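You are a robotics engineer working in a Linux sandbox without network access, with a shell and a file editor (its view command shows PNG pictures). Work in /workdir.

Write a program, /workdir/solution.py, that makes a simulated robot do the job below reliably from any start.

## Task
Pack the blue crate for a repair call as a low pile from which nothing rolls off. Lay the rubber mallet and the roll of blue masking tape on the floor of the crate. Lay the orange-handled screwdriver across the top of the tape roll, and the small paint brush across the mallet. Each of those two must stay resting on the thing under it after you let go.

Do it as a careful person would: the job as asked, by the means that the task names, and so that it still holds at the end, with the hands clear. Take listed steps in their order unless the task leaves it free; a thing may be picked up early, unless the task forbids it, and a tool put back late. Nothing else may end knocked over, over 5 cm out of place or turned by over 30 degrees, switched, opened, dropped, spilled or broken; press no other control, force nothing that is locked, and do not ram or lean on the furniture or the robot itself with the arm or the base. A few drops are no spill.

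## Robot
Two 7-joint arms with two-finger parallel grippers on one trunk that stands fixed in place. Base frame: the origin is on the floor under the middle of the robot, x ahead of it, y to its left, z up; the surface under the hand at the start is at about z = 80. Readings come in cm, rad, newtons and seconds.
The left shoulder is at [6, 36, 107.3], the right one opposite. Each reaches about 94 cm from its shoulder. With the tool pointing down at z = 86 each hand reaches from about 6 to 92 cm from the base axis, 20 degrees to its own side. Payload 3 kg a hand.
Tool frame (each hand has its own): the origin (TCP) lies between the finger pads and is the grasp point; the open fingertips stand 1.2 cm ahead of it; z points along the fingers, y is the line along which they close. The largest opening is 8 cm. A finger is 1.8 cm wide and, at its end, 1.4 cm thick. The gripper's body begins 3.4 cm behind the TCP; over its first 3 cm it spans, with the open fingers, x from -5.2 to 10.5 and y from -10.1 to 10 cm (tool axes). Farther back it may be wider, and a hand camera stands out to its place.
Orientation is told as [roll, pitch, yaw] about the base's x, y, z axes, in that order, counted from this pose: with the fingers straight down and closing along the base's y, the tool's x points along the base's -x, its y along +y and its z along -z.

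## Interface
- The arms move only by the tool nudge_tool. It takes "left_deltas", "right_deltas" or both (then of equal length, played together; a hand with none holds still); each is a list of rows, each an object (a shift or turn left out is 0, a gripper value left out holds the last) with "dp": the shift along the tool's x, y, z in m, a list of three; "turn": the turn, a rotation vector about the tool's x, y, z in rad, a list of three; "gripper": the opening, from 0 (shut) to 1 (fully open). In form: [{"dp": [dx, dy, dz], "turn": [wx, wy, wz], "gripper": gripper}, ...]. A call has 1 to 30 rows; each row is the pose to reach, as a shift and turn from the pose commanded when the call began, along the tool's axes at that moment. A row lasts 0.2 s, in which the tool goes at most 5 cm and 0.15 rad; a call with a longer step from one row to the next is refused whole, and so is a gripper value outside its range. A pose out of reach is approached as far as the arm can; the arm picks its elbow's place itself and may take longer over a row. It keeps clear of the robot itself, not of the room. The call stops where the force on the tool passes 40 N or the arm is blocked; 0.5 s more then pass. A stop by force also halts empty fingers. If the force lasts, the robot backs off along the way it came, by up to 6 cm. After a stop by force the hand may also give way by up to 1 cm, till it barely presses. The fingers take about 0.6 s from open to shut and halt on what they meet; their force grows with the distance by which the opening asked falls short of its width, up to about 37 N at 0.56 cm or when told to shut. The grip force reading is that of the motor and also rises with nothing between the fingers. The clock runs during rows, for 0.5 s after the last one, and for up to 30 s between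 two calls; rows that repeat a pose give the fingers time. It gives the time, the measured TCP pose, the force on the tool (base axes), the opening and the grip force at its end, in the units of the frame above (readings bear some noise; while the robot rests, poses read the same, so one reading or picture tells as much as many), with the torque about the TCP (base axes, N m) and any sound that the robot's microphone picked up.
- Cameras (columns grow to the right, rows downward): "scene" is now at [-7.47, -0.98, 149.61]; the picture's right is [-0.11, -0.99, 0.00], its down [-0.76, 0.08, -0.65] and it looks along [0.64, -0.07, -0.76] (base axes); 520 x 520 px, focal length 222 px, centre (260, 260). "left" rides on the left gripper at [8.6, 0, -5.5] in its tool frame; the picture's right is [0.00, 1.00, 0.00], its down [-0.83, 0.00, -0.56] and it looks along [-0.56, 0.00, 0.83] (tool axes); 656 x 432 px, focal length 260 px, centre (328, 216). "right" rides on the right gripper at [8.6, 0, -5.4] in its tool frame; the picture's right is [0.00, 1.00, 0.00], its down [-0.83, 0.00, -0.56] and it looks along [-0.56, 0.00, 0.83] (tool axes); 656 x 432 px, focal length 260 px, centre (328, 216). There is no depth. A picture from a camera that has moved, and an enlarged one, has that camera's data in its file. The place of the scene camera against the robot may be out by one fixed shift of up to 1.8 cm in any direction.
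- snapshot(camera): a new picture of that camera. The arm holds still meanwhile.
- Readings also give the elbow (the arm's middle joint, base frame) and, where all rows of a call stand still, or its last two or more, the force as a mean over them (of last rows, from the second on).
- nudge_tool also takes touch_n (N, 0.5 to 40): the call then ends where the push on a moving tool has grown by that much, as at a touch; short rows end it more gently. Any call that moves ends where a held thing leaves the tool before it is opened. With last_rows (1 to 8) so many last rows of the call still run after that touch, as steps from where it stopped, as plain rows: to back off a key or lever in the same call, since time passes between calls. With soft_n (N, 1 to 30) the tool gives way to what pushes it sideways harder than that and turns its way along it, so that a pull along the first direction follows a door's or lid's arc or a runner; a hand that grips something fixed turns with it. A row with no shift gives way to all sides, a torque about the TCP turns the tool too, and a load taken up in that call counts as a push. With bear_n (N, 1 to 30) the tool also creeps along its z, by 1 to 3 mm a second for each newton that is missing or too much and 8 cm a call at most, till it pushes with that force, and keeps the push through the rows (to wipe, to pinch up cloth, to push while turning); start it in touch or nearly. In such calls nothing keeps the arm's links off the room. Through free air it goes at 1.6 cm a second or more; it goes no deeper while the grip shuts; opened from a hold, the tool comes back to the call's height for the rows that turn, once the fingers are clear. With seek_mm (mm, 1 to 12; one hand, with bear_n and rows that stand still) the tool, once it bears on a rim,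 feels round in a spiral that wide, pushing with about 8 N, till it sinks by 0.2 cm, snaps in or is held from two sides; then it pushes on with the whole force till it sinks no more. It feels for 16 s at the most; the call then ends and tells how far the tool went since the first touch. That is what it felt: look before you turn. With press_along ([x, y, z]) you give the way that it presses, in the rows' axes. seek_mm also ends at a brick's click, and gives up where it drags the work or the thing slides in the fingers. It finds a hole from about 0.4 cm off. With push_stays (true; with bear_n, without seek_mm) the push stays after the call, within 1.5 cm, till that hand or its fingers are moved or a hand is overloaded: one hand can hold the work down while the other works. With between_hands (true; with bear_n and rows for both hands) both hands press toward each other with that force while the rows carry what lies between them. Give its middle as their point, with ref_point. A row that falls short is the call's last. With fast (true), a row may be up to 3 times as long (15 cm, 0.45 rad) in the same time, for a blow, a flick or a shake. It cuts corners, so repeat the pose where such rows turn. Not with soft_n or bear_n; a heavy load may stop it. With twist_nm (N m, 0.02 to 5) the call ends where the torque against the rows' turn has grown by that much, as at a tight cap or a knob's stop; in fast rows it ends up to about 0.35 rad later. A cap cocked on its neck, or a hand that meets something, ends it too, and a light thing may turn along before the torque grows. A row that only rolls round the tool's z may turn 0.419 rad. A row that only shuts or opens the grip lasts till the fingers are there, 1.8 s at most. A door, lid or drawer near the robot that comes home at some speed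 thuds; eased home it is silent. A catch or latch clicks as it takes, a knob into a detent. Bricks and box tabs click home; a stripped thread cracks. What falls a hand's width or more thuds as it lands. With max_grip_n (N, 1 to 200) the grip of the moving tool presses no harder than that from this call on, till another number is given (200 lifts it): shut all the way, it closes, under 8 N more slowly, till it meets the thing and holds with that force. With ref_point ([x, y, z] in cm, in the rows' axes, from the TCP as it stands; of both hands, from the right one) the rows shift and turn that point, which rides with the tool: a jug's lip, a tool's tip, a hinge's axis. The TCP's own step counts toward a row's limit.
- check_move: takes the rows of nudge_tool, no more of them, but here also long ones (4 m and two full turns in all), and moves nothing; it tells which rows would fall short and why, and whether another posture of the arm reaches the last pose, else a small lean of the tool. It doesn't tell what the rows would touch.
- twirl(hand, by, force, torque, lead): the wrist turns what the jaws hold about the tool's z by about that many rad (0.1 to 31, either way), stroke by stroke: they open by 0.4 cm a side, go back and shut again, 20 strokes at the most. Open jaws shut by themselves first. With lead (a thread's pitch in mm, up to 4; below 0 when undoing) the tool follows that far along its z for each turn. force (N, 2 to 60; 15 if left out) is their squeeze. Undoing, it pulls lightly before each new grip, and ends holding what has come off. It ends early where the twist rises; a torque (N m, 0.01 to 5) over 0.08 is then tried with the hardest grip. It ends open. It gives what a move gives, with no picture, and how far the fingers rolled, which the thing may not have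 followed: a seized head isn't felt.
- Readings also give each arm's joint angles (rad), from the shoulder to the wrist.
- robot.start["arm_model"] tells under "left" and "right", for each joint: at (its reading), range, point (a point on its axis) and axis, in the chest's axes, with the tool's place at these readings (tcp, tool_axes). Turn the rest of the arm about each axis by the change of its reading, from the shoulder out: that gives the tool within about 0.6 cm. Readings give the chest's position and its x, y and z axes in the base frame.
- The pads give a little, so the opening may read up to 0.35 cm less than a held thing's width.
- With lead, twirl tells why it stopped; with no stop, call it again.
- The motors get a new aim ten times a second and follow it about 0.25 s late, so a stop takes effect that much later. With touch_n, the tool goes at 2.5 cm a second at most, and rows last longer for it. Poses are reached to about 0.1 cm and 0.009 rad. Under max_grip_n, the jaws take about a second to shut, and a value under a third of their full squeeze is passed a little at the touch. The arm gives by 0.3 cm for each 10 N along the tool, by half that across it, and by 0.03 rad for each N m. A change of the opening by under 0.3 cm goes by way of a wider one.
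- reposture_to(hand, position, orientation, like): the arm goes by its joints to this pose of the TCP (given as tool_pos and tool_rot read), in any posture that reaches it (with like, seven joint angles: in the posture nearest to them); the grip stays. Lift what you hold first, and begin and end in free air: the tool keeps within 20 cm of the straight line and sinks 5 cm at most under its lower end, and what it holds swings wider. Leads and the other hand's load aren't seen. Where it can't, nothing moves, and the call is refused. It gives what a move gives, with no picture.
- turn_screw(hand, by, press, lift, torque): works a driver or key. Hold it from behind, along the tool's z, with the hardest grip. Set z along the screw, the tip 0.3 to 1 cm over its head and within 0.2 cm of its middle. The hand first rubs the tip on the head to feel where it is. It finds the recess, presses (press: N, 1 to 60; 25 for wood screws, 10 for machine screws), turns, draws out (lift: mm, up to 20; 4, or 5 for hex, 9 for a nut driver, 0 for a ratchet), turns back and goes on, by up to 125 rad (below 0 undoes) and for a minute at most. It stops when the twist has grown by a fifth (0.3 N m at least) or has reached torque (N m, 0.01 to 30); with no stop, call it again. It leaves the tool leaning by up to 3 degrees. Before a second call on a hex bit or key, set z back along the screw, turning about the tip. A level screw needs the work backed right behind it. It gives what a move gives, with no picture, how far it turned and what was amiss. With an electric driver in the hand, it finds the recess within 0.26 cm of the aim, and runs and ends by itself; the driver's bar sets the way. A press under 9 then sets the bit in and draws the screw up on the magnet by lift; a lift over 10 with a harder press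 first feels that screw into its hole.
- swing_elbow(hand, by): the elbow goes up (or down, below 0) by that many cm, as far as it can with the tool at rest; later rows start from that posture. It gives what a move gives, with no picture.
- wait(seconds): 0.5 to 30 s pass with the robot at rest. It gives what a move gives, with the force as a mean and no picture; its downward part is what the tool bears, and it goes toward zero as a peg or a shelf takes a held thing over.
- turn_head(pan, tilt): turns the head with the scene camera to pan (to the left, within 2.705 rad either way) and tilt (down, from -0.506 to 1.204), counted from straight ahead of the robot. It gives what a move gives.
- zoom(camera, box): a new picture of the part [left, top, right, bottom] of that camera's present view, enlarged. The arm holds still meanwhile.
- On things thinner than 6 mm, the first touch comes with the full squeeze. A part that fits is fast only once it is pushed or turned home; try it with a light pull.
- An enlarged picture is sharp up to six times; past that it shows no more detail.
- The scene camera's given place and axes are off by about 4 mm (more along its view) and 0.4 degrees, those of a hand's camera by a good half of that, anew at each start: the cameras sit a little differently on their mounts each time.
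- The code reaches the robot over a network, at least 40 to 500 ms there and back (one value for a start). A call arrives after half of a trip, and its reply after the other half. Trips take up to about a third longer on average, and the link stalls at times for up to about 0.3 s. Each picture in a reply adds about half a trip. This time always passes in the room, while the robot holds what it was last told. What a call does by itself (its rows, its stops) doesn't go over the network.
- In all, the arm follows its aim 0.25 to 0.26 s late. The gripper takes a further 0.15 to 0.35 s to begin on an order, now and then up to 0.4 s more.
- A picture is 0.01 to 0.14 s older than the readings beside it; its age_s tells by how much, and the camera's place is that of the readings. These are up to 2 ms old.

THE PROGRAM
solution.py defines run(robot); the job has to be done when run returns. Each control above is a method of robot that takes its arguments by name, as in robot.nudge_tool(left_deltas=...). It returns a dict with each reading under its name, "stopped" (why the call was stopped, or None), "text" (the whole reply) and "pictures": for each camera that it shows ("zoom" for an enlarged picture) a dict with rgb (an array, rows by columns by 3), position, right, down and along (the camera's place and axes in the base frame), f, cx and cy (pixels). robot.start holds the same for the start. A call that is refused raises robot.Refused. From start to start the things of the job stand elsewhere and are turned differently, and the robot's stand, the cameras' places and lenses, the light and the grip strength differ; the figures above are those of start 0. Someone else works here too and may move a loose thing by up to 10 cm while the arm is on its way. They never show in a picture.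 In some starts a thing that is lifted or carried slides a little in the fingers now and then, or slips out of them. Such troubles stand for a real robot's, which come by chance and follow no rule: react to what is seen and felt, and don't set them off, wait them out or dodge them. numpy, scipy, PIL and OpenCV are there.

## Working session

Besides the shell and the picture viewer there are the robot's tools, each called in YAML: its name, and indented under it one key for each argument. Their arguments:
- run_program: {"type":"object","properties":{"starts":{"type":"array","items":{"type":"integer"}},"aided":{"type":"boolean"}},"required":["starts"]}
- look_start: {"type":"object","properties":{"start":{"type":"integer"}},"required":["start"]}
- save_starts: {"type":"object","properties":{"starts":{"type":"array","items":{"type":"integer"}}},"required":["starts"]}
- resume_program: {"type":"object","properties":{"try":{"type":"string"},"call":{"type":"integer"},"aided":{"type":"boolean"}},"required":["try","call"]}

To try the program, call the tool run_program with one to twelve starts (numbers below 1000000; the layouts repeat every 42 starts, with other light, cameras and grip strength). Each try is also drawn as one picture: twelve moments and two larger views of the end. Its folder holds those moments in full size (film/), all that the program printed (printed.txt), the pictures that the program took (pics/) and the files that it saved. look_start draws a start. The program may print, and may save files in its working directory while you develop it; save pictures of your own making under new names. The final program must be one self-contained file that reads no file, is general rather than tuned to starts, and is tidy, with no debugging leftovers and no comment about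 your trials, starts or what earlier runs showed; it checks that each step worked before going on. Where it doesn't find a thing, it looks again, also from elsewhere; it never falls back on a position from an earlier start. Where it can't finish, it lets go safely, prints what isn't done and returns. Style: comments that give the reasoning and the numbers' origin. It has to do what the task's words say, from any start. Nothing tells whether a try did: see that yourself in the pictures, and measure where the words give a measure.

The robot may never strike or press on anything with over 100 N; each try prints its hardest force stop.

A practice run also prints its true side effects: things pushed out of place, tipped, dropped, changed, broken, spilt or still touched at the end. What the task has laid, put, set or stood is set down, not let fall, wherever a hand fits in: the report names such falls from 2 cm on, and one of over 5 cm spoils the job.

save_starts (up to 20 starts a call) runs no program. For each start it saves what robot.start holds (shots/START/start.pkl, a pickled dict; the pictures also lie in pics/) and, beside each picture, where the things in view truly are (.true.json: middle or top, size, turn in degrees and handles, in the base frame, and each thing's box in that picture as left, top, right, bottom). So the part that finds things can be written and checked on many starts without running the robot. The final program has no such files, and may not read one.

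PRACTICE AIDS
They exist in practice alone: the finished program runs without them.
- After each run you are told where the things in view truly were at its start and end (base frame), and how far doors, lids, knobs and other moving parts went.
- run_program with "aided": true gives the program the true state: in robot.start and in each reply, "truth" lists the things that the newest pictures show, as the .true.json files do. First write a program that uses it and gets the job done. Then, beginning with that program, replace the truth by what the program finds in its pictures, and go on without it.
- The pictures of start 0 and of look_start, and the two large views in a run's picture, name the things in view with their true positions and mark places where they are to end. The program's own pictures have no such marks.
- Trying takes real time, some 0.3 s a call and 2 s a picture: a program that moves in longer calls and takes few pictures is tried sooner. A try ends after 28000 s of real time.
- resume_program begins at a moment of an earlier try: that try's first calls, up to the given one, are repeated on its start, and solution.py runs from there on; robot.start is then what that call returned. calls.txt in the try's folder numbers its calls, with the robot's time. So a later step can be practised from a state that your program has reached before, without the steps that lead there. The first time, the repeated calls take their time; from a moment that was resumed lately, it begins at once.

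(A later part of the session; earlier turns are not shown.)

```bash
cd /workdir/dev; sed -n 340,660p p3_plan.py
```

```text
        radii = np.pad(HAND[:, 3], (0, len(body) - len(HAND)))
        for _ in range(40):
            tools = pose(*position.T, headings[0] + share * turn)
            tools[:, :3, :3] = tools[:, :3, :3] @ Rotation.from_rotvec(lean).as_matrix()
            tools = tools @ DOWN
            span, bend = posture(side, tools)[:2]
            points = apply(tools, body)
            ground = self.ground(points, radii, carried) if carried else self.ceiling()
            height = position[:, 2] + (ground + 2.5 + radii - points[..., 2]).max(1)
            height = np.maximum.accumulate(np.maximum(height, np.r_[height[1:], 0]))  # up a step early, and staying up
            position[:, 2] = np.maximum(position[:, 2], height)
            position[:, 0] -= np.maximum(0, (points[..., 0] + radii).max(1) + 3.0 - self.pile_front)
            position[:, :2] -= unit(position[:, :2] - shoulder) * np.maximum(0, span - LONGEST_SPAN)[:, None]
            lean *= 1 - 0.5 * np.clip(LEAST_BEND + 0.03 - bend, 0, 0.2)[:, None]
            if np.abs(position - tools[:, :3, 3]).max() < 0.05 and bend.min() > LEAST_BEND + 0.02:
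                break
        return tools


def floor_goal(room, thing, mirror):
    """The mallet lies 21 degrees off the long walls, head near one end, and the tape in the corner left
    free. That leaves about 2 cm round all four things and the hand."""
    u, v = mirror
    if thing is room.tape:
        return room.crate @ thing.lying(8.0 * u, 2.5 * v, 0.0, 0.0)
    return room.crate @ thing.lying(-0.4 * u, -4.0 * v, np.arctan2(v * np.sin(0.37), -u * np.cos(0.37)), 0.0)


BRUSH_RISE = 1.38  # from the shaft's axis to that of the brush on it


def brush_goals(mallet):
    """The brush square across the shaft, either way round, and a cost that favours the mallet's middle."""
    x, yaw = combos(np.arange(-1.0, 5.1, 1.0), (-np.pi / 2, np.pi / 2))
    return mallet @ pose(x, 0, BRUSH_RISE, yaw) @ pose(-Brush.balance), 0.08 * x ** 2


def screwdriver_goals(tape):
    """The screwdriver over the tape's middle in any direction. With that middle under x = -3 its handle
    beds in the near side of the ring and its shaft on the far side, tip 4 degrees down."""
    yaw = around(48)
    return pose(*tape[:2, 3], FLOOR_Z + 2.5 + 1.15, yaw, 0.07) @ pose(3.0), np.zeros(len(yaw))


def top_goals(room, thing, mallet, tape):
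    """The goals of screwdriver or brush that have room, with mallet and tape at these poses."""
    mallet_bars, tape_bars = bars_at(room.mallet.bars, mallet), bars_at(room.tape.bars, tape)
    goals, costs = brush_goals(mallet)
    bars = tape_bars + mallet_bars[:room.mallet.bulky]
    if thing is room.brush and room.holds(room.screwdriver):
        bars += bars_at(room.screwdriver.bars, room.screwdriver.pose)
    costs = costs + 4 * strain(room.free_space(room.brush, goals, bars), 0.3, 2.0)
    if thing is room.screwdriver:  # it must leave room for the brush
        brushes = np.argsort(costs)[:4]
        bars = mallet_bars + [bar for k in brushes for bar in bars_at(room.brush.bars, goals[k])]
        goals, costs = screwdriver_goals(tape)
        costs = costs + 4 * strain(room.free_space(thing, goals, bars), 0.3, 2.0)
    keep = costs <= max(costs.min(), IMPOSSIBLE - 1)
    return goals[keep], costs[keep]


def goals_for(room, thing, mirror, laid):
    """Poses in which the thing may end, and their costs, given the things laid so far."""
    if thing.support is None:
        return floor_goal(room, thing, mirror)[None], np.zeros(1)
    bases = (base.pose if base in laid and base.pose is not None else floor_goal(room, base, mirror)
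             for base in (room.mallet, room.tape))
    return top_goals(room, thing, *bases)


# A carry ends in the crate or, with a stop, somewhere from where that can be done. A stroke moves
# a thing without a grasp, and a haul moves the crate.
Carry = namedtuple('Carry', 'cost side tool opening gripped width firm stop')
Stroke = namedtuple('Stroke', 'cost side start end result')
Haul = namedtuple('Haul', 'cost side start shift')
SIDES = (1, -1)


def plan_carry(room, thing, goals, goal_costs):
    """The cheapest way to take the thing straight to one of the goals, and the cost of placing alone."""
    grasps = room.grasps[thing]
    firm = np.flatnonzero(grasps.firm)
    plans, placing = [], np.inf
    for side in SIDES:
        place, ends, _ = room.places(side, thing, goals, goal_costs, grasps.tool[firm], grasps.width[firm])
        place += grasps.cost[firm]
        pick, tools, openings, frames = room.picks(side, thing, thing.pose, firm, ends)
        cost = pick + place
        k = np.argmin(cost)
        plans.append(Carry(cost[k], side, tools[k], openings[k], frames[k], grasps.width[firm[k]], True, None))
        placing = min(placing, place.min())
    return min(plans, key=lambda plan: plan.cost), placing


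def plan_stopover(room, thing, goals, goal_costs, stops, inside_cost=0.0):
    """The cheapest way to lift or drag the thing to a stop from which either arm can take it on, or None."""
    grasps = room.grasps[thing]
    firm = np.flatnonzero(grasps.firm)
    onward = np.full(len(stops), np.inf)
    for side in SIDES:
        place = room.places(side, thing, goals, goal_costs, grasps.tool[firm], grasps.width[firm])[0]
        place = np.minimum(place, 12.0) + grasps.cost[firm]  # what blocks the goal now may be gone by then
        for k in np.argsort(place)[:3] if len(stops) else ():
            onward = np.minimum(onward, place[k] + room.picks(side, thing, stops, np.full(len(stops), firm[k]))[0])
    turns = np.abs(wrap(yaw_of(stops) - yaw_of(thing.pose)))
    onward = 2 * onward + 0.04 * gap(stops, thing.pose) + 0.4 * turns  # doubled, as a stop is for making it easy
    onward += inside_cost * (room.surface(stops) > TABLE_Z) + room.edge_cost(thing, stops)
    stops, turns, onward = (a[onward < IMPOSSIBLE] for a in (stops, turns, onward))
    plans, others = [], room.others(thing)
    for side in SIDES if len(stops) else ():
        pick, tools, openings, frames = room.picks(side, thing, thing.pose, np.arange(len(grasps.cost)))
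        pick += grasps.cost
        order = np.argsort(pick)[:np.sum(pick < IMPOSSIBLE)]
        for k in (*order[grasps.firm[order]][:12], *order[~grasps.firm[order]][:8 * room.can_slide(thing)]):
            held = inverse(frames[k]) @ tools[k]
            carry = Carry(pick[k], side, tools[k], openings[k], frames[k], grasps.width[k], grasps.firm[k], None)
            if grasps.firm[k]:
                cost, _, stop = room.places(side, thing, stops, onward, held[None], grasps.width[k])
                plans.append(carry._replace(cost=pick[k] + cost[0], stop=stop[0]))
                continue
            # A drag needs a free straight way, for the thing and for the hand.
            ends = stops @ inverse(room.flat(thing, thing.pose)) @ frames[k]
            cost = onward + room.hand_cost(side, ends @ held, openings[k], others) + strain(-turns, -0.6, 0.0)
            for j in np.argsort(cost)[:8]:
                way = blend(frames[k], ends[j], np.linspace(0, 1, 12))
                if (cost[j] < IMPOSSIBLE and is_free(room, thing, way, others)
                        and room.hand_cost(side, way @ held, grasps.width[k], others).max() < IMPOSSIBLE):
                    plans.append(carry._replace(cost=pick[k] + cost[j], stop=ends[j]))
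                    break
    return min(plans, key=lambda plan: plan.cost, default=None)


def is_free(room, thing, way, bars, thin=0.0):
    """Whether the thing can slide through these poses: never tighter than 1 cm, or than at first."""
    free = room.free_space(thing, way, bars, thin)
    return free.min() > min(1.0, free[0] - 0.2)


def awkwardness(room, side, thing, poses):
    """By how many cm the best plain grasp lacks reach or room, for each pose of the thing."""
    grasps = room.grasps[thing]
    plain = (thing.same[::3, None] if thing is room.tape else np.eye(4)) @ grasps.tool[grasps.plain]
    tools = poses[:, None] @ plain.reshape(-1, 4, 4)
    width, cost = (np.resize(a[grasps.plain], tools.shape[:2]).ravel() for a in (grasps.width, grasps.cost))
    free = room.clearance(side, tools.reshape(-1, 4, 4), width + 2.6, room.others(thing))
    lack = np.maximum(0, posture(side, hover_over(tools))[0].ravel() - 68.0) + np.maximum(0, 2.0 - free) + 0.5 * cost
    return lack.reshape(len(poses), -1).min(1)


def pushed(thing, where, spots, shifts, spread):
    """The poses through which the thing goes as each of these spots of it is pushed by its shift.

    It yields by sliding and turning, in the shares that the spread of its friction sets.
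    """
    way = [np.tile(where, (len(spots), 1, 1))]
    for _ in range(4):
        middle = apply(way[-1], [(thing.rub[0], 0, 0)])[:, 0]
        lever = (apply(way[-1], spots[:, None])[:, 0] - middle) * [1, 1, 0]
        turn = np.cross(lever, shifts / 4) / (spread ** 2 + (lever ** 2).sum(1))[:, None]
        way.append(pose(*(middle + shifts / 4 - np.cross(turn, lever)).T, turn[:, 2]) @ pose(*-middle.T) @ way[-1])
    return np.stack(way, 1)


def stroking_hands():
    """Poses of the shut hand at six points along a stroke, lowest point at the origin, and their costs.

    It may lean any way, and straighten up as it goes.
    """
    yaw, toward, lean, ease = combos(around(16), around(16), np.linspace(0, 0.84, 8), (1.0, 0.7))
    hands = pose(yaw=toward, pitch=-np.linspace(lean, lean * ease, 6)) @ pose(yaw=yaw - toward) @ DOWN
    tip = np.clip(-hands[..., 2, :3] / 0.2, -1, 1) * [0.9, 1.4, 1.2]
    return shifted(hands, -np.einsum('...ij,...j->...i', hands[..., :3, :3], tip)), 2 * lean ** 2 + (1 - ease)


def plan_stroke(room, thing):
    """The cheapest stroke of the shut fingertips that brings the thing nearer or off a wall, or None.

    Set on the table behind the thing they rake it along surely; on top of it they need friction.
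    """
    if not room.can_slide(thing):
        return None
    side = 1 if thing.pose[1, 3] > 0 else -1
    index, turn, length, on_top = combos(np.arange(len(thing.spots)), around(16), (3.8, 7.0), (False, True))
    x, y, top, half = np.array(thing.spots)[index].T
    across = np.abs(np.sin(turn)) if thing is not room.tape else (x * np.cos(turn) + y * np.sin(turn) > 4.6) * 1.0
    spread = np.full(len(index), thing.rub[1])
    fit = (across > 0.67) | on_top & (thing is not room.tape)
    if thing is room.screwdriver:  # its rubber sticks to the table: from the top it only rolls, onto its next flat
        fit &= ~on_top | (across > 0.99) & (length < 4.0) & (half > 1.0)
        spread[on_top] = np.inf
    surface, bearing = room.surface(thing.pose), yaw_of(thing.pose) + turn
    direction = np.c_[np.cos(bearing), np.sin(bearing), 0 * bearing]
    ways = pushed(thing, room.flat(thing, thing.pose), np.c_[x, y, top], direction * length[:, None], spread)
    others, bulk = room.others(thing), bars_at(thing.bars[:thing.bulky], thing.pose)
    free = [k for k in np.flatnonzero(fit) if is_free(room, thing, ways[k], others, thin=0.5)]
    lack = awkwardness(room, side, thing, np.r_[ways[free, -1], thing.pose[None]])
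    prices = 0.7 * lack[:-1] + (on_top * (3.0 - across))[free]
    prices += room.edge_cost(thing, ways[free, -1]) - room.edge_cost(thing, thing.pose)
    hands, hand_costs = stroking_hands()
    best = Stroke(IMPOSSIBLE, *[None] * 4)
    # At the very end of its reach the hand may come down short of the best spot on top.
    options = [(price + 3 * short, k, short) for price, after, k in zip(prices, lack, free) if after < lack[-1] - 0.4
               for short in ((0.0, 0.7, 1.4) if on_top[k] else (0.0,))]
    for price, k, short in sorted(options):
        if price >= best.cost:
            break
        behind = 0.2 + 0.7 * across[k] - short if on_top[k] else (half[k] + 1.9) / across[k]
        spot = apply(thing.pose, [(x[k], y[k], 0)])[0] - behind * direction[k]
        spot[2] = spot[2] + top[k] - 0.3 if on_top[k] else surface + 0.4
        cost = price + hand_costs + room.hand_cost(side, shifted(hands[0], spot), 0.0, others + bulk, 0.8)
        some = np.argsort(cost)[:300]
        way = np.linspace(spot, spot + (length[k] + behind / 2) * direction[k], len(hands))
        tools = shifted(hands[:, some], way[:, None])
        cost = cost[some] + room.hand_cost(side, tools[1:], 0.0, others, 0.8).max(0)
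        if cost.min() < best.cost:
            best = Stroke(cost.min(), side, *tools[[0, -1], cost.argmin()], ways[k, -1])
    return best if best.cost < IMPOSSIBLE else None


def plan_move(room, thing, goals, goal_costs, ready=True):
    """The next move for this thing, or None: the plain carry if it is easy, else the cheapest of all ways.

    Unless the pile is ready for it, it is only taken out of the crate.
    """
    best = plan_carry(room, thing, goals, goal_costs)[0] if ready else None
    planners = ((lambda: plan_stopover(room, thing, goals, goal_costs, room.stops(thing), 0.0 if ready else 10.0), 3.0),
                (lambda: plan_stroke(room, thing), 10.0))
    for planner, surcharge in planners:  # for the further moves that must follow
        if cost_of(best) > max(9.0, surcharge + 3.0):
            plan = planner()
            if cost_of(plan) + surcharge < cost_of(best):
                best = plan._replace(cost=plan.cost + surcharge)
    return best if cost_of(best) < IMPOSSIBLE else None


def cost_of(plan):
    return IMPOSSIBLE if plan is None else min(plan.cost, IMPOSSIBLE)


def blocker(room, thing, plan, replan):
    """The nearest neighbour, if the thing would be much easier to get at without its neighbours."""
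    near = {other: other.pose for other in room.known(but=thing) if apart(thing, other) < 12.0}
    if cost_of(plan) < 20.0 or not near:
        return None
    nearest = min(near, key=lambda other: apart(thing, other))
    for other in near:
        other.pose = None
    unhindered = cost_of(replan())
    for other, where in near.items():
        other.pose = where
    return nearest if unhindered + 12.0 < cost_of(plan) else None


def plan_haul(room, shift):
    """How to slide the crate by this shift, or None if it would meet something or hang far over an edge.

    The shut fingertips hook inside the wall that goes first, in line with the middle, so it trails straight.
    """
    end = shifted(room.crate, shift)
    to_edge = room.edge_distance(np.array([room.crate, end])[:, :3, 3])
    to_pile = room.pile_distance(apply(end, CRATE_CORNERS))
    if to_edge[1] < min(to_edge[0] - 1.0, 12.0) or to_pile.min() < 1.5:
        return None
    for thing in itertools.filterfalse(room.holds, room.known()):
        way = blend(thing.pose, shifted(thing.pose, -shift), np.linspace(0, 1, 12))  # as the crate sees it
        free = (room.wall_distance(apply(way, thing.balls), np.array(False)) - thing.radii).min(1)
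        if free.min() < min(1.0, free[0] - 0.2):
            return None
    along = np.abs(unit(shift) @ room.crate[:3, :2])
    hook = room.crate[:3, 3] + unit(shift) / (along / (RIM_INNER - HOOK_GAP)).max()
    hands = pose(*hook[:2], RIM_Z - 1.0, around(24)) @ DOWN
    costs = {side: sum(room.hand_cost(side, hover_over(shifted(hands, share * shift)), 0.0, []) for share in (0, 1))
             for side in SIDES}
    return min((Haul(cost.min(), side, hands[cost.argmin()], shift) for side, cost in costs.items()), key=cost_of)


def plan_making_room(room, thing, plan, replan):
    """A haul that can be undone again, if the thing would be much easier to get at after it."""
    crate, best, least = room.crate, None, cost_of(plan) - 15.0
    if cost_of(plan) < 20.0 or room.holds(thing):
        return None
    for length, bearing in itertools.product((10.0, 17.0, 24.0), around(12)):
        shift = length * np.array([np.cos(bearing), np.sin(bearing), 0.0])
        haul = plan_haul(room, shift)
        cost = cost_of(haul) + 0.2 * length
        if cost < min(least, 20.0):
            room.move_crate(shifted(crate, shift))
            cost += cost_of(plan_haul(room, -shift)) + cost_of(replan())
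            room.move_crate(crate)
            if cost < least:
                best, least = haul, cost
    return best


def best_mirror(room):
    """Of the floor plan's four mirror images, the one that is easiest to fill."""
    found = [thing.pose for thing in room.things]
    totals = {}
    for mirror in itertools.product((-1, 1), repeat=2):
        totals[mirror] = 0.0
        for done, thing in enumerate(room.things):
            goals, costs = goals_for(room, thing, mirror, room.things[:done])
            direct, placing = plan_carry(room, thing, goals, costs)
            totals[mirror] += min(direct.cost, 8.0 + placing) + placing
            thing.pose = goals[np.argmin(costs)]
        for thing, where in zip(room.things, found):
            thing.pose = where
    return min(totals, key=totals.get)
```

```bash
cd /workdir/dev; sed -n 1,330p p4_job.py
```

```text
# -------------------------------------------------------------------------------------- moving

ELBOW_UP = [0.0, 0.0, 0.0, 2.0, 0.0, 1.0, 0.0]  # joint angles


class Arm:
    """One arm with its hand and camera."""

    def __init__(self, robot, side):
        self.robot, self.side = robot, side
        self.name = 'left' if side == 1 else 'right'
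        self.thing = None  # what it holds,
        self.held = None   # the tool's pose in that thing's frame,
        self.width = 0.0   # how wide the thing is there,
        self.tries = 0     # and how often it has tried to put it aside
        self.casts = []    # of its camera's pictures so far
        self.read(robot.start)

    def read(self, reply):
        self.tool = pose(*reply[f'{self.name}_tool_pos'], *reply[f'{self.name}_tool_rot'][::-1]) @ DOWN
        self.opening = reply[f'{self.name}_opening']
        self.reply = reply

    def crooked(self):
        """Over many moves the elbow drifts sideways (joint 3), until the shoulder runs into its stop."""
        return abs(self.reply[f'{self.name}_joint angles'][2]) > 0.6

    def straighten(self):
        position, orientation = (self.reply[f'{self.name}_tool_{part}'] for part in ('pos', 'rot'))
        self.read(self.robot.reposture_to(hand=self.name, position=position, orientation=orientation, like=ELBOW_UP))

    def play(self, rows, **options):
        reply = self.robot.nudge_tool(**{f'{self.name}_deltas': rows}, **options)
        self.read(reply)
        return reply['stopped']

    def follow(self, path, step=3.0, **options):
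        """Go through the poses in rows of at most `step` cm; returns why the arm stopped early, or None."""
        poses, last = [], self.tool
        for goal in path:
            count = max(distance(goal, last) / step, angle_between(goal, last) / min(0.12, 0.04 * step + 0.02))
            if count > 0.5 or goal is path[-1] or len(path) == 1:
                poses += list(blend(last, goal, np.linspace(0, 1, int(count) + 2)[1:]))
                last = goal
        for first in range(0, len(poses), 30):
            if distance(poses[first], self.tool) > 4.9 or angle_between(poses[first], self.tool) > 0.148:
                return 'fell short'  # a row may not be longer than 5 cm and 0.15 rad
            moves = inverse(self.tool) @ np.array(poses[first:first + 30])
            shifts, turns = moves[:, :3, 3] / 100, Rotation.from_matrix(moves[:, :3, :3]).as_rotvec()
            rows = [{'dp': shift, 'turn': turn} for shift, turn in zip(shifts.tolist(), turns.tolist())]
            stopped = self.play(rows, **options)
            if stopped:
                return stopped
        return None

    def feel(self, goal, touch_n=4.0, step=0.5):
        """Go straight to the goal, slowly, unless something is touched; returns whether it was."""
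        return bool(self.follow([goal], step, touch_n=touch_n))

    def grip(self, opening):
        self.play([{'gripper': float(np.clip(opening / 8.0, 0, 1))}])

    def holding(self):
        return abs(self.opening - self.width) < min(0.5 + 0.1 * self.width, 0.55 * self.width)

    def let_go(self):
        self.grip(self.opening + RELEASE)
        self.thing = None

    def look(self):
        picture = self.robot.snapshot(camera=self.name)['pictures'][self.name]
        self.casts += filter(None, [colour_cast(picture)])
        return View(picture, self.tool, self.opening, np.mean(self.casts or [0.0]))


# ----------------------------------------------------------------------------------------- job

# How far a fit may stray from its first guess: along, then about, the thing's x, y and z.
LYING = (3.0, 3.0, 0.12, 0.02, 0.04, 0.4)
LOOSE = (3.0, 3.0, 0.8, 0.15, 0.3, 0.4)
LEANING = (0.5, 1.0, 0.3, 0.15, 0.05, 0.1)
RESTING = (3.0, 3.0, 0.2, 0.08, 0.3, 0.4)
MOST_MOVES = 40     # four will do if nothing goes wrong
MOST_SEARCHES = 8   # for one thing


class Setback(Exception):
    """A step did not work; the job looks again and plans anew."""


class Unfinished(Exception):
    """The job cannot be done."""


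class Job:
    def __init__(self, robot):
        self.robot = robot
        self.arms = {side: Arm(robot, side) for side in SIDES}
        self.room = Room()
        self.side = -1  # of the arm at work
        self.mirror = None
        self.home = None  # where the crate stood at first
        self.sake = None  # the thing for whose sake it was moved aside
        self.balance_point = Brush.balance
        self.laid = set()  # things last set down at their goal, not dropped there
        self.handled = set()
        self.refuted = {thing: [] for thing in self.room.things}  # poses at which a close look did not show it
        self.layings = dict.fromkeys(self.room.things, 0)
        self.searches = dict.fromkeys(self.room.things, 0)

    # ---- getting about

    def go(self, arm, path):
        stopped = arm.follow(path, 4.0)
        self.check_hold(arm)
        if stopped or distance(path[-1], arm.tool) > 2.5:
            raise self.failure(path[-1], f'the {arm.name} arm did not get where it was sent')

    def travel(self, arm, goal, exactly=True):
        """Take the empty hand through free air to the goal, or else to the nearest pose to it that is safe."""
        if arm.tool[2, 3] < HOVER_Z - 1.0:
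            self.rise(arm)
        self.go(arm, [*self.room.free_path(arm.side, arm.tool, goal), *([goal] if exactly else [])])

    def carry(self, arm, tool):
        """Take the held thing to 5 cm over this tool pose, or as much higher as the way there demands."""
        end = hover_over(raised(tool, 5.0), arm.tool[2, 3])
        path = self.room.free_path(arm.side, arm.tool, end, arm.thing, arm.held)
        self.go(arm, [hover_over(arm.tool, path[0, 2, 3]), *path, hover_over(tool, path[-1, 2, 3])])

    def rise(self, arm, height=HOVER_Z):
        """Straight up: gently while among the things, and no further if the hand catches on something."""
        clear = raised(arm.tool, 3.0)
        caught = arm.feel(clear, 12.0) or clear[2, 3] < height and arm.follow([hover_over(clear, height)], 1.5)
        self.check_hold(arm)
        if caught:
            raise Setback(f'the {arm.name} hand caught on something as it rose')

    def park(self, arm):
        """Beside the table, clear of the other arm's work."""
        spot = pose(36.0, 58.0 * arm.side, 114.0) @ DOWN
        if gap(arm.tool, spot) > 2.0:
            self.travel(arm, spot, exactly=False)
        if arm.crooked():
            arm.straighten()

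    def take_arm(self, side):
        self.side = side
        self.park(self.arms[-side])
        if self.arms[side].crooked():
            self.park(self.arms[side])
        return self.arms[side]

    def check_hold(self, arm):
        if arm.thing is not None and not arm.holding():
            thing, arm.thing = arm.thing, None
            thing.pose = None
            raise Setback(f'the {thing.name} slipped out of the fingers')

    # ---- seeing

    def survey(self):
        """Look at the table from high over its left, right and middle; find its edges, crate and things."""
        views = []
        for side, y in ((1, 30.0), (-1, -46.0)):
            arm = self.arms[side]
            arm.grip(8.0)
            self.travel(arm, pose(54.0, y, 118.0) @ DOWN)
            views.append(arm.look())
        room = self.room
        room.near, room.right, room.left, room.pile_front, room.pile_end = measure_table(*views)
        arm = self.take_arm(-1)
        middle = (room.near + room.pile_front) / 2 - 2.0, (room.right + room.left) / 2
        self.travel(arm, pose(middle[0] - 15.0, middle[1], 126.0) @ DOWN, exactly=False)
        views.append(arm.look())
        rough = fit_crate(views, pose(*middle, FLOOR_Z), np.radians(np.arange(0, 180, 1.5)), 26.0, 0.4)[0]
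        room.crate = self.home = refine_crate(views, rough)
        for thing in room.things:
            fits = [fit for view in views for fit in self.search([self.unexplained(view, thing)], thing)]
            self.accept(thing, fits)

    def recheck_crate(self, view):
        """From high over it: follow the crate if it has been moved, and what it holds with it."""
        room, before = self.room, self.room.crate
        still = fit_crate([view], before, np.radians([-1.5, 0, 1.5]), 1.2, 0.4)[1]
        moved, score = fit_crate([view], before, np.radians(np.arange(-36, 37, 1.5)), 12.0, 0.4)
        if score > max(1.5 * still, 0.25):
            room.move_crate(refine_crate([view], moved))
        else:  # one view is no better than all those before it
            room.crate = blend(before, refine_crate([view], before), [0.5])[0]

    def unexplained(self, view, thing):
        return without(view, self.room.known(but=thing))

    def fit_near(self, views, thing, about):
        """The best fit close to this pose. On top of another thing it may have tipped."""
        if self.room.lies_flat(thing, about):
            flat = self.room.flat(thing, about)
            return refine(views, thing, flat, flat, LYING)
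        x, y, yaw, pitch = combos(np.arange(-1.5, 1.6, 0.5), np.arange(-1.0, 1.1, 0.5), (-0.12, 0, 0.12),
                                  np.arange(-0.45, 0.46, 0.15))
        guesses = likeliest(views, thing, about @ pose(x, y, 0, yaw, pitch), 2, about)
        return max((refine(views, thing, guess, about, RESTING) for guess in guesses), key=merit)

    def search(self, views, thing, near=None):
        """Fits for the thing anywhere in the last view, or within 18 cm of the pose `near`."""
        room, view, fits = self.room, views[-1], []
        spots = room.spots(0.5, -3.0)
        if near is not None:
            spots = spots[np.linalg.norm(spots[:, :2] - apply(near, [(thing.key, 0, 0)])[:, :2], axis=1) < 18.0]
        for guess in likeliest([view], thing, lying_at(view, thing, spots), 3):
            fit = refine([view], thing, guess, guess, LYING)
            # If it lies on something it is nearer the camera, on the same line of sight.
            sight = view.eye - fit.pose[:3, 3]
            lift = room.rest(thing, fit.pose, view.present)[2, 3] - fit.pose[2, 3]
            rest = room.rest(thing, shifted(fit.pose, sight * lift / sight[2]), view.present)
            fits.append(self.fit_near(views, thing, rest) if len(views) > 1 or not room.lies_flat(thing, rest) else fit)
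        if thing in self.handled:  # it may have fallen onto the rim, or across it
            for guess in likeliest([view], thing, perched_at(view, thing, spots, room.crate), 2):
                fits.append(self.fit_near(views, thing, guess))
        if thing in self.handled and thing.foot:
            spots = spots[(spots[:, :2] - spots[:1, :2]) % 1.0 @ [1, 1] < 0.1]  # every cm will do
            for guess in likeliest([view], thing, leaning_at(view, thing, spots, room.crate), 2):
                fits.append(refine(views, thing, guess, guess, LEANING))
        return [fit for fit in fits if fit.share > 0.5 / len(views)]

    def accept(self, thing, fits, least=0.42):
        """Take the best fit as the thing's pose if it is good; in full view true things score 0.5 and more."""
        best = max(fits, key=merit, default=None)
        good = best is not None and best.quality > 0.45 and merit(best) > least
        if good:
            thing.pose = best.pose
        return good

    def track(self, views, thing):
        """Find the thing near where it is thought to be; returns False if the views show that it is gone."""
        views = [self.unexplained(view, thing) for view in views]
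        best = self.fit_near(views, thing, thing.pose)
        if best.share < (0.35 if best.quality > 0.62 else 0.15):  # too little is in view to know better
            return True
        if best.quality < 0.62:
            # It may have been moved, or lean against something; either must fit clearly better.
            moved = [fit for fit in self.search(views, thing, thing.pose) if merit(fit) > max(merit(best) + 0.05, 0.42)]
            best = max([best] + moved, key=merit)
            aslant = max((refine(views, thing, guess, guess, LOOSE) for guess in thing.tipped(best.pose)), key=merit)
            sunk = aslant.pose[2, 3] < self.room.rest(thing, aslant.pose, views[-1].present)[2, 3] - 0.7
            best = aslant if aslant.quality > best.quality + 0.12 and not sunk else best
        return self.accept(thing, [best], 0.28)

    def recheck(self, things, views):
        for thing in things:
            if not self.track(views, thing):
                thing.pose = None

    def look_down(self, arm, where, turn=0.0):
        """A picture of this place, with the camera toward the shoulder unless turned. From z = 112
        the middle of the free view lies 7 cm past the hand."""
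        bearing = np.arctan2(where[1, 3] - 36.0 * arm.side, where[0, 3] - 6.0)
        self.travel(arm, pose(*where[:2, 3], 112.0, bearing + turn) @ pose(-7.0) @ DOWN, exactly=False)
        return arm.look()

    def find(self, thing):
        """Look for a lost thing: first over the crate, then from all over the table."""
        room = self.room
        self.searches[thing] += 1
        if self.searches[thing] > MOST_SEARCHES:
            raise Unfinished(f'the {thing.name} cannot be got hold of')
        xs, ys = combos((room.near + 14.0, room.near + 36.0), np.linspace(room.right + 10.0, room.left - 10.0, 4))
        places = [room.crate] + sorted(pose(xs, ys), key=lambda p: min(gap(p, arm.tool) for arm in self.arms.values()))
        fits = []
        for turn in (0.0, -1.5):
            for place in places:
                arm = self.take_arm(1 if place[1, 3] > 5.0 else -1)
                arm.grip(8.0)
                view = self.look_down(arm, place, turn * arm.side)
                if place is places[0]:
                    self.recheck_crate(view)
                view = self.unexplained(view, thing)
                found = self.search([view], thing)
                aslant = [refine([view], thing, fit.pose, fit.pose, LOOSE) for fit in found if fit.quality < 0.6]
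                found += [fit for fit in aslant if thing.lowest(fit.pose) > room.surface(fit.pose) - 0.6]
                fits += [fit for fit in found  # only a very good fit is believed again where one proved false
                         if fit.quality > 0.82 or all(gap(fit.pose, wrong) > 3.0 for wrong in self.refuted[thing])]
                if max(map(merit, fits), default=0) > thing.sure:
                    break
            if self.accept(thing, fits):
                return
        raise Unfinished(f'the {thing.name} is nowhere to be seen')

    def see_held(self, arm, view):
        """Measure how the thing sits in the fingers, where it may have slid, sunk or swung."""
        thing, last = arm.thing, arm.tool @ inverse(arm.held)
        sideways = np.linalg.norm(np.cross(unit(view.eye - arm.tool[:3, 3]), last[:3, 0]))
        slide = thing.slide * np.clip((sideways - 0.3) / 0.2, 0.1, 1.0)  # seen end-on, a slide does not show
        x, pitch = combos(np.linspace(-2, 2, 13) * slide, np.arange(-0.6, 0.61, 0.1))
        swings = last @ pose(*arm.held[:3, 3]) @ pose(x, pitch=pitch) @ pose(*-arm.held[:3, 3])
        guess = likeliest([view], thing, swings, 1, last)[0]
        spread = (slide, 0.3, 1.0, 0.04, 0.2, 0.04)  # it can only move in the plane of the pads
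        stayed, slid = (refine([view], thing, p, p, spread, (inverse(p) @ arm.tool)[:3, 3]) for p in (last, guess))
        fit = slid if slid.quality > stayed.quality + 0.15 else stayed
        thing.pose = fit.pose if fit.quality > 0.4 else last
        arm.held = inverse(thing.pose) @ arm.tool

    # ---- handling

    def failure(self, tool, reason):
        """A setback that is put down to this tool pose."""
        self.room.failures.append(tool)
        return Setback(reason)

    def come_down(self, arm, thing, tool, opening):
        """Bring the hand to 5 cm over a tool pose planned for the thing, looking on the way.

        Returns the small level move that the looks call for.
        """
        planned = thing.pose
        hover = hover_over(raised(tool, 6.0))
        self.travel(arm, hover)
        arm.grip(opening)
        for close in (False, True):
            view = arm.look()
            if not self.track([view], thing):
                self.refuted[thing].append(thing.pose)
                thing.pose = None
                raise Setback(f'the {thing.name} is not where it was')
            change = thing.moved_from(planned)
            if gap(thing.pose, planned) > 2.0 or abs(yaw_of(change)) > 0.15 or abs((thing.pose - planned)[2, 3]) > 0.8:
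                raise Setback(f'the {thing.name} lies elsewhere now')
            cost = self.room.hand_cost(arm.side, (change @ tool)[None], opening, self.room.others(thing), slack=1.0)
            if cost[0] >= IMPOSSIBLE:
```

```bash
cd /workdir/dev; sed -n 330,660p p4_job.py; cat hook.py; cat build.sh
```

```text
            if cost[0] >= IMPOSSIBLE:
                raise self.failure(tool, f'there is less room for the hand at the {thing.name} than it seemed')
            if not close and (arm.follow([change @ hover]) or arm.feel(raised(change @ tool, 5.0))):
                raise self.failure(tool, f'the hand touched something over the {thing.name}')
        return change

    def pick(self, arm, thing, plan):
        change = self.come_down(arm, thing, plan.tool, plan.opening)
        tool = change @ plan.tool
        if arm.feel(raised(tool, 3.5)) or arm.feel(tool, 3.0, 0.35):
            if arm.tool[2, 3] > tool[2, 3] + 3.0:
                raise self.failure(tool, f'the hand touched something on its way down to the {thing.name}')
            arm.follow([raised(arm.tool, 0.2)])  # the fingertips met what it lies on
        arm.grip(0.0)
        arm.width = plan.width
        if not arm.holding():
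            arm.grip(plan.opening)
            raise self.failure(tool, f'the fingers missed the {thing.name}')
        self.laid.discard(thing)
        higher = max(0.0, arm.tool[2, 3] - tool[2, 3] - 0.5)  # than it seemed, since it was caught all the same
        arm.thing, arm.width, arm.tries = thing, arm.opening, 0
        arm.held = inverse(raised(change @ plan.gripped, higher)) @ arm.tool

    def aim(self, arm, goals, costs, loyalty):
        """The tool's and the held thing's pose at the best of the goals."""
        cost, tool, goal = self.room.places(arm.side, arm.thing, goals, costs, arm.held[None], arm.width,
                                            slack=0.7, now=arm.tool, loyalty=loyalty)
        if cost[0] >= IMPOSSIBLE:
            raise Setback(f'the {arm.thing.name} cannot be put there as it is held')
        return tool[0], goal[0]

    def put(self, arm, goals_now, final):
        """Carry the held thing to the best of the goals, lower it until it bears, and let go."""
        thing, room = arm.thing, self.room
        support = thing.support if final else None
        self.rise(arm, height=0.0)
        self.see_held(arm, arm.look())  # it must not hang lower than reckoned as it crosses the rim
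        tool, goal = self.aim(arm, *goals_now(), loyalty=0.5)
        for _ in range(3):
            self.carry(arm, tool)
            view = arm.look()
            self.see_held(arm, view)
            self.see_below(view, support)
            tool, goal = self.aim(arm, *goals_now(), loyalty=3.0)
            if gap(tool, arm.tool) < 2.0 and angle_between(tool, arm.tool) < 0.12:
                break
        else:
            raise Setback(f'the {thing.name} does not stay still in the fingers')
        # If it sits otherwise in the fingers than it seems it touches early; that will do for a stop.
        leeway = 1.5 if final else 4.0
        if arm.follow([hover_over(tool, arm.tool[2, 3])]) or arm.feel(raised(tool, leeway + 1.0)):
            self.check_hold(arm)
            raise self.failure(tool, f'the {thing.name} or the hand touched something on the way down')
        view = arm.look()
        self.see_held(arm, view)
        goal = self.see_below(view, support) @ goal
        self.touch_down(arm, goal, leeway)
        thing.pose = arm.tool @ inverse(arm.held)
        if support is room.mallet:
            self.balance(arm)
        arm.let_go()
        thing.pose = pose(*thing.pose[:3, 3], yaw_of(thing.pose), pitch_of(thing.pose))

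    def see_below(self, view, support):
        """Look at the support past the held thing; returns the small move by which it was off."""
        if support is None:
            return np.eye(4)
        before = support.pose
        fit = refine([self.unexplained(view, support)], support, before, before, (0.5, 0.5, 0.05, 0.01, 0.01, 0.03))
        if fit.quality < 0.25 and fit.share > 0.4:
            support.pose = None
            raise Setback(f'the {support.name} is not where it was laid')
        support.pose = fit.pose
        return support.moved_from(before)

    def touch_down(self, arm, goal, leeway):
        """Lower the held thing onto its goal, in rows so short that it meets it with a few newtons."""
        thing, tool = arm.thing, goal @ arm.held
        early = arm.feel(raised(tool, 1.2)) and arm.tool[2, 3] > tool[2, 3] + leeway
        touched = not early and arm.feel(raised(tool, -leeway), thing.touch_n, 0.06 * thing.touch_n)
        self.check_hold(arm)
        if not touched:
            raise self.failure(tool, f'the {thing.name} did not come down where it should')

    def balance(self, arm):
        """With the brush touching the shaft both are at one depth, so the camera's own error cancels:
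        measure where the shaft crosses under it, and slide it until that is its centre of mass."""
        brush, mallet = arm.thing, self.room.mallet
        for _ in range(4):
            view = arm.look()
            self.see_below(view, mallet)
            height = apply(mallet.pose, [(crossing(brush.pose, mallet.pose)[1], 0, BRUSH_RISE)])[0, 2]
            guess = raised(brush.pose, height - brush.pose[2, 3])
            brush.pose = refine([view], brush, guess, guess, (0.5, 0.3, 0.03, 0.03, 0.1, 0.04)).pose
            error = self.balance_point - crossing(brush.pose, mallet.pose)[0]
            if abs(error) < 0.08:
                return
            shift = -np.clip(error, -1.0, 1.0) * brush.pose[:3, 0] * [1, 1, 0]
            arm.follow([shifted(arm.tool, shift)])
            brush.pose = shifted(brush.pose, shift)

    def drag(self, arm, stop):
        """Slide the held thing over the surface to the stop, or until it meets something, and let go."""
        thing = arm.thing
        arm.feel(raised(stop @ arm.held, 0.1), 12.0)
        thing.pose = arm.tool @ inverse(arm.held)
        arm.let_go()

    def stroke(self, arm, thing, plan):
        change = self.come_down(arm, thing, plan.start, 0.0)
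        start, end = change @ plan.start, change @ plan.end
        if arm.feel(raised(start, 3.0)):
            raise self.failure(start, f'the hand touched something over the {thing.name}')
        pressing = arm.feel(raised(start, -0.2), 2.0, 0.2)
        end[2, 3] += arm.tool[2, 3] - start[2, 3]
        if pressing:
            arm.follow([end], 0.35, bear_n=thing.stroke_n, press_along=(-arm.tool[2, :3]).tolist())
        else:
            arm.feel(end, 15.0, 0.4)
        thing.pose = change @ plan.result

    def haul(self, arm, plan):
        """Slide the crate slowly, so that the pile in it stays, and see where it has got to."""
        room = self.room
        self.travel(arm, hover_over(plan.start))
        arm.grip(0.0)
        if arm.feel(plan.start):
            raise self.failure(plan.start, 'the fingertips touched the rim')
        slack = 1.2 * unit(plan.shift)  # between the fingertips and the wall
        arm.feel(shifted(plan.start, plan.shift + slack), 25.0)
        room.move_crate(shifted(room.crate, ((arm.tool - plan.start)[:3, 3] - slack) * [1, 1, 0]))
        arm.follow([shifted(arm.tool, -slack)])
        self.rise(arm)
        arm.grip(8.0)
        view = self.look_down(arm, room.crate)
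        self.recheck_crate(view)
        self.recheck(filter(room.holds, room.things), [view])

    def look_back(self, arm, thing):
        """Rise from the thing just left, and see how it lies."""
        self.rise(arm)
        arm.grip(8.0)
        views = [arm.look()]
        if self.room.holds(thing):  # a second view, from the side, shows heights and slopes
            views.append(self.look_down(arm, thing.pose))
            self.recheck_crate(views[-1])
        elif tilt_of(arm.tool) > 0.3:  # a leaning hand looks past it
            views = [self.look_down(arm, thing.pose)]
        beside = [other for other in self.room.known(but=thing) if other not in self.laid and apart(thing, other) < 2.0]
        self.recheck((*beside, thing), views)  # it may have pushed its neighbours along

    # ---- the whole

    def goals(self, thing):
        """Where the thing may end, and by how much each place is worse than the best."""
        goals, costs = goals_for(self.room, thing, self.mirror, self.laid)
        return goals, costs - (costs.min() if costs.min() < IMPOSSIBLE else 0.0)

    def in_place(self, thing):
        room, where = self.room, thing.pose
        if thing not in self.laid or not room.holds(thing) or thing.support and not room.holds(thing.support):
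            return False
        if thing.support and where[2, 3] < FLOOR_Z + 2.2:
            return False
        if thing is room.screwdriver:
            # It stays with the tape's middle under x = -5.2 to -1.5; from 0.33 rad on its tip is on the floor.
            x, y, _ = apply(inverse(pose(*where[:3, 3], yaw_of(where))), [room.tape.pose[:3, 3]])[0]
            return -6.0 < x < -0.7 and abs(y) < 2.0 and -0.12 < pitch_of(where) < 0.28
        if thing is room.brush:  # from 0.4 rad on an end rests on the floor
            on_brush, on_mallet = crossing(where, room.mallet.pose)
            level = abs(pitch_of(where)) < 0.3 or self.layings[thing] >= 4
            return abs(on_brush - thing.balance) < 2.0 and -6.0 < on_mallet < 8.0 and level
        # Far off its plan it would leave too little room for the rest, unless its load is on it already.
        later = self.laid.intersection(room.things[room.things.index(thing) + 1:])
        astray = thing.astray(floor_goal(room, thing, self.mirror))
        good_enough = any(other.support is thing for other in later) or self.layings[thing] >= 3
        return room.lies_flat(thing, where) and (astray < (3.5 if later else 2.0) or good_enough)

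    def undone(self):
        return [thing for thing in self.room.things if not self.in_place(thing)]

    def crate_aside(self):
        """It may end 5 cm out of place; 1 cm of that is kept for the error of seeing."""
        return self.home is not None and gap(self.home, self.room.crate) > 4.0

    def next_move(self):
        """The thing to move next, and how: the first that is not in place, but before it any that lies
        astray in the crate, and before that whatever blocks it. The crate goes back as soon as it can."""
        room, undone = self.room, self.undone()
        if self.crate_aside() and (self.sake in self.laid or not undone):
            back = plan_haul(room, (self.home - room.crate)[:3, 3])
            if cost_of(back) < IMPOSSIBLE:
                return self.sake, back
            if not undone:
                raise Unfinished('the crate cannot be pulled back')
        thing = ([thing for thing in undone if room.holds(thing)] or undone[:1])[-1]

        def plan():
            return plan_move(room, thing, *self.goals(thing), ready=thing is undone[0])

        move = plan()
        other = blocker(room, thing, move, plan)
        if other is not None:
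            other = next((load for load in self.laid if load.support is other and load is not thing), other)
            aside = plan_stopover(room, other, *self.goals(other), room.stops(other, avoiding=thing))
            if cost_of(aside) < IMPOSSIBLE:
                return other, aside
        move = plan_making_room(room, thing, move, plan) or move
        if move is None:
            thing.pose = None  # it may lie otherwise than it seemed
            raise Setback(f'the {thing.name} lies where neither hand can get at it')
        return thing, move

    def advance(self):
        """Make one move toward the finished pile, and see what came of it."""
        thing, plan = self.next_move()
        arm, before = self.take_arm(plan.side), thing.pose
        if isinstance(plan, Haul):
            self.sake = thing
            self.haul(arm, plan)
            return
        self.handled.add(thing)
        if isinstance(plan, Stroke):
            self.stroke(arm, thing, plan)
        else:
            self.pick(arm, thing, plan)
            if plan.stop is None:
                self.put(arm, lambda: self.goals(thing), final=True)
                self.laid.add(thing)
                self.layings[thing] += 1
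            elif plan.firm:
                self.put(arm, lambda: (plan.stop[None], np.zeros(1)), final=False)
            else:
                self.drag(arm, plan.stop)
        self.look_back(arm, thing)
        if thing.pose is None:
            raise Setback(f'the {thing.name} is not where it was left')
        if isinstance(plan, Stroke) and thing.astray(before) < 1.0:
            raise self.failure(plan.start, f'the {thing.name} did not follow the stroke')
        if thing is self.room.brush and thing in self.laid and abs(pitch_of(thing.pose)) > 0.3:
            self.balance_point += 0.2 * np.sign(pitch_of(thing.pose))  # the shaft must go toward the end that sank

    def put_aside(self, arm):
        """Put the held thing down on a free spot."""
        thing, room = arm.thing, self.room
        thing.pose = arm.tool @ inverse(arm.held)
        stops = room.stops(thing)
        costs = 0.05 * gap(stops, arm.tool) + 3.0 * (room.surface(stops) > TABLE_Z) + room.edge_cost(thing, stops)
        self.put(arm, lambda: (stops, costs), final=False)
        self.look_back(arm, thing)

    def shed(self, arm):
        """The last resort, as for a thing that has swung and hangs: lower it right here until it bears."""
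        arm.feel(raised(arm.tool, TABLE_Z - arm.tool[2, 3]))
        arm.thing.pose = None
        arm.let_go()

    def free_hands(self):
        """After a setback: put down what is held, and rise."""
        for arm in self.arms.values():
            if arm.thing is not None:
                arm.tries += 1
                if arm.tries <= 2:
                    self.put_aside(arm)
                else:
                    self.shed(arm)
            if arm.tool[2, 3] < HOVER_Z - 1.0:
                self.rise(arm)

    def inspect(self):
        """A last look at the whole pile, from two sides."""
        arm = self.take_arm(-1)
        views = [self.look_down(arm, self.room.crate, turn) for turn in (1.2, 0.0)]
        self.recheck_crate(views[-1])
        self.recheck(self.room.things, views)

    def done(self):
        return not self.undone() and not self.crate_aside()

    def pack(self):
        self.survey()
        room, failures = self.room, 0
        for _ in range(MOST_MOVES):
            try:
                self.free_hands()
                if len(room.failures) > failures:  # the crate may no longer stand where it was seen
                    failures = len(room.failures)
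                    self.recheck_crate(self.look_down(self.take_arm(self.side), room.crate))
                for thing in room.things:
                    if thing.pose is None:
                        self.find(thing)
                if not self.laid:
                    self.mirror = best_mirror(room)
                if not self.done():
                    self.advance()
                if self.done():
                    self.inspect()
                    if self.done():
                        return
            except Setback as setback:
                print(f'Trying again: {setback}.')
        raise Unfinished('too many setbacks')

    def leave(self):
        """Set down whatever is still held, and take both hands clear."""
        for arm in self.arms.values():
            try:
                if arm.thing is not None:
                    self.shed(arm)
                self.park(arm)
            except (Setback, self.robot.Refused) as reason:
                print(f'The {arm.name} arm stays where it is: {reason}.')


def crossing(brush, mallet):
    """Where the two long axes cross, seen from above: as x of the brush and as x of the mallet."""
    return np.linalg.lstsq(np.c_[brush[:2, 0], -mallet[:2, 0]], mallet[:2, 3] - brush[:2, 3], rcond=None)[0]


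def run(robot):
    job = Job(robot)
    try:
        job.pack()
        print('Packed: mallet and tape on the floor of the crate, screwdriver on the tape, brush on the mallet.')
    except (Unfinished, Setback, robot.Refused) as reason:
        left = [thing.name for thing in job.undone()] + ['crate'] * job.crate_aside()
        print(f"Not finished: {reason}. Not in place: {', '.join(left)}.")
    finally:
        job.leave()


# ===== DEV HOOK (not part of the final program) =====
import time as _time, pickle as _pickle, traceback as _tb
_NAMES={'rubber mallet':'mallet','masking tape':'tape','cross screwdriver':'screwdriver','paint brush':'brush','blue crate':'crate'}
_S=dict(truth={},n=0,t=0,job=None,pics=[])
_log=open('log.txt','w')
def L(*a): print(f"[{_S['n']} {_S['t']:.0f}s]",*a,file=_log,flush=True)
def _p(P): return 'None' if P is None else f"({P[0,3]:.2f},{P[1,3]:.2f},{P[2,3]:.2f} y{np.degrees(yaw_of(P)):.1f} p{np.degrees(np.arcsin(-P[2,0])):.1f} r{np.degrees(np.arcsin(P[2,1])):.1f})"
def _err(name,P):
    t=_S['truth'].get(name)
    if t is None or P is None: return ''
    a=np.radians(t['yaw']); d=P[:2,3]-t['centre'][:2]; per=180 if name=='crate' else 360
    return f"ERR s{d[0]*np.cos(a)+d[1]*np.sin(a):.2f} l{-d[0]*np.sin(a)+d[1]*np.cos(a):.2f} y{0 if name=='tape' else (np.degrees(yaw_of(P))-t['yaw']+per/2)%per-per/2:.1f} tz{t['centre'][2]} tilt{t.get('tilt')}"
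class _Robot:
    def __init__(s,r): s._r=r; s.start=r.start; s.Refused=r.Refused
    def __getattr__(s,n):
        f=getattr(s._r,n)
        def g(**k):
            if _S['t']>1500: raise KeyError('dev time cap')
            r=f(**k); _S['n']+=1; _S['t']=r.get('time_s',_S['t']); _S['last']=r
            if r.get('pictures'):
                _S['truth']={_NAMES[t['name']]:t for t in r.get('truth',[]) if t['name'] in _NAMES and 'centre' in t}
                j=_S['job']; a=j.arms[1 if k['camera']=='left' else -1]
                _S['pics'].append(dict(n=_S['n'],cam=k['camera'],tool=a.tool,opening=a.opening,truth=_S['truth'],thing=a.thing and a.thing.name,held=a.held,est={t.name:t.pose for t in j.room.things},crate=j.room.crate))
            if r.get('stopped'):
                h='left' if 'left_deltas' in k else 'right'
                L('   stop',r['stopped'][:(150 if 'as much as' not in r['stopped'] else 0)],r.get(h+'_tool_pos'),r.get(h+'_wrist_force'))
            return r
        return g
def _wrap(cls,name,before=None,after=None):
    f=getattr(cls,name)
    def g(*a,**k):
        if before: before(*a,**k)
        try: r=f(*a,**k)
        except Setback as e:
            if not getattr(e,'seen',0): L('SETBACK',e); e.seen=1
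            raise
        if after: after(r,*a,**k)
        return r
    setattr(cls,name,g)
def _acc(r,j,t,fits,*x):
    b=max(fits,key=merit,default=None); L(' see',t.name,r,b and f'q{b.quality:.2f}/{b.share:.2f} n{len(fits)} '+_p(b.pose)+' '+_err(t.name,b.pose))
_wrap(Job,'accept',after=_acc)
_wrap(Job,'recheck_crate',after=lambda r,j,v:L(' crate',_p(j.room.crate),_err('crate',j.room.crate)))
_wrap(Job,'see_held',after=lambda r,j,a,v:L(' held',a.thing.name,_p(inverse(a.held@DOWN)),f'open{a.opening}',_err(a.thing.name,a.tool@inverse(a.held))))
_wrap(Job,'see_below',after=lambda r,j,v,s:s and L(' below',s.name,_p(s.pose),_err(s.name,s.pose)))
_wrap(Job,'pick',before=lambda j,a,t,p:L('PICK',t.name,a.name,f'c{p.cost:.1f} o{p.opening:.1f} tilt{np.degrees(tilt_of(p.tool)):.0f}',_p(p.tool@DOWN),'at',apply(inverse(p.gripped),[p.tool[:3,3]])[0].round(1),'stop',_p(p.stop)),after=lambda r,j,a,t,p:L(' gripped',a.opening,_p(inverse(a.held@DOWN))))
_wrap(Job,'stroke',before=lambda j,a,t,p:L('STROKE',t.name,a.name,f'c{p.cost:.1f}',_p(p.start@DOWN),_p(p.end@DOWN)),after=lambda r,j,a,t,p:L(' ended',_p(a.tool@DOWN)))
_wrap(Job,'touch_down',after=lambda r,j,a,g,*x:L(' down',_p(g),f'dz{a.tool[2,3]-(g@a.held)[2,3]:.2f}'))
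_wrap(Job,'drag',before=lambda j,a,s:L('DRAG',_p(s)))
_wrap(Job,'haul',before=lambda j,a,p:L('HAUL',a.name,f'c{p.cost:.1f}',_p(p.start@DOWN),p.shift.round(1)),after=lambda r,j,a,p:L(' hauled',_p(j.room.crate)))
_wrap(Job,'find',before=lambda j,t:L('FIND',t.name))
_wrap(Job,'inspect',before=lambda j:L('INSPECT'))
_wrap(Job,'advance',before=lambda j:L('ADVANCE',[a.reply[a.name+'_joint angles'][0:3:2] for a in j.arms.values()]))
_wrap(Job,'next_move')
_wrap(Arm,'straighten',before=lambda a:L('STRAIGHTEN',a.name,a.reply[a.name+'_joint angles']),after=lambda r,a:L('  ->',a.reply[a.name+'_joint angles']))
_wrap(Job,'put'); _wrap(Job,'travel'); _wrap(Job,'go',before=lambda j,a,P:a.thing and L(' carry z',' '.join(f'{q[2,3]:.0f}' for q in P[::2]),f'turn{np.degrees(angle_between(P[0],P[-1])):.0f}',_p(P[-1]@DOWN)))
_cross=crossing
def crossing(b,m):
    r=_cross(b,m)
    import sys
    _S['c']=_S.get('c',0)+(sys._getframe(1).f_code.co_name=='balance')
    if sys._getframe(1).f_code.co_name=='balance' and _S['c']%2==0:
        T=_S['truth']; tr=''
        if 'brush' in T and 'mallet' in T: tr=_cross(*(pose(*T[n]['centre'],np.radians(T[n]['yaw'])) for n in('brush','mallet'))).round(2)
        L(' crossing',r.round(2),'true',tr,_p(b))
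    return r
_init=Job.__init__
def _i(s,r): _init(s,r); _S['job']=s
Job.__init__=_i
_run=run
def run(robot):
    t0=_time.time()
    try: (globals().get('experiment') or _run)(_Robot(robot))
    except Exception: L(_tb.format_exc()); print(_tb.format_exc()[-300:])
    L('END real',round(_time.time()-t0),'layings',{t.name:n for t,n in _S['job'].layings.items()})
    _pickle.dump(_S['pics'],open('pics.pkl','wb'))
cd /workdir; cat dev/p[1-9]_*.py > dev/sol.py; cat dev/sol.py $1 > solution.py
```

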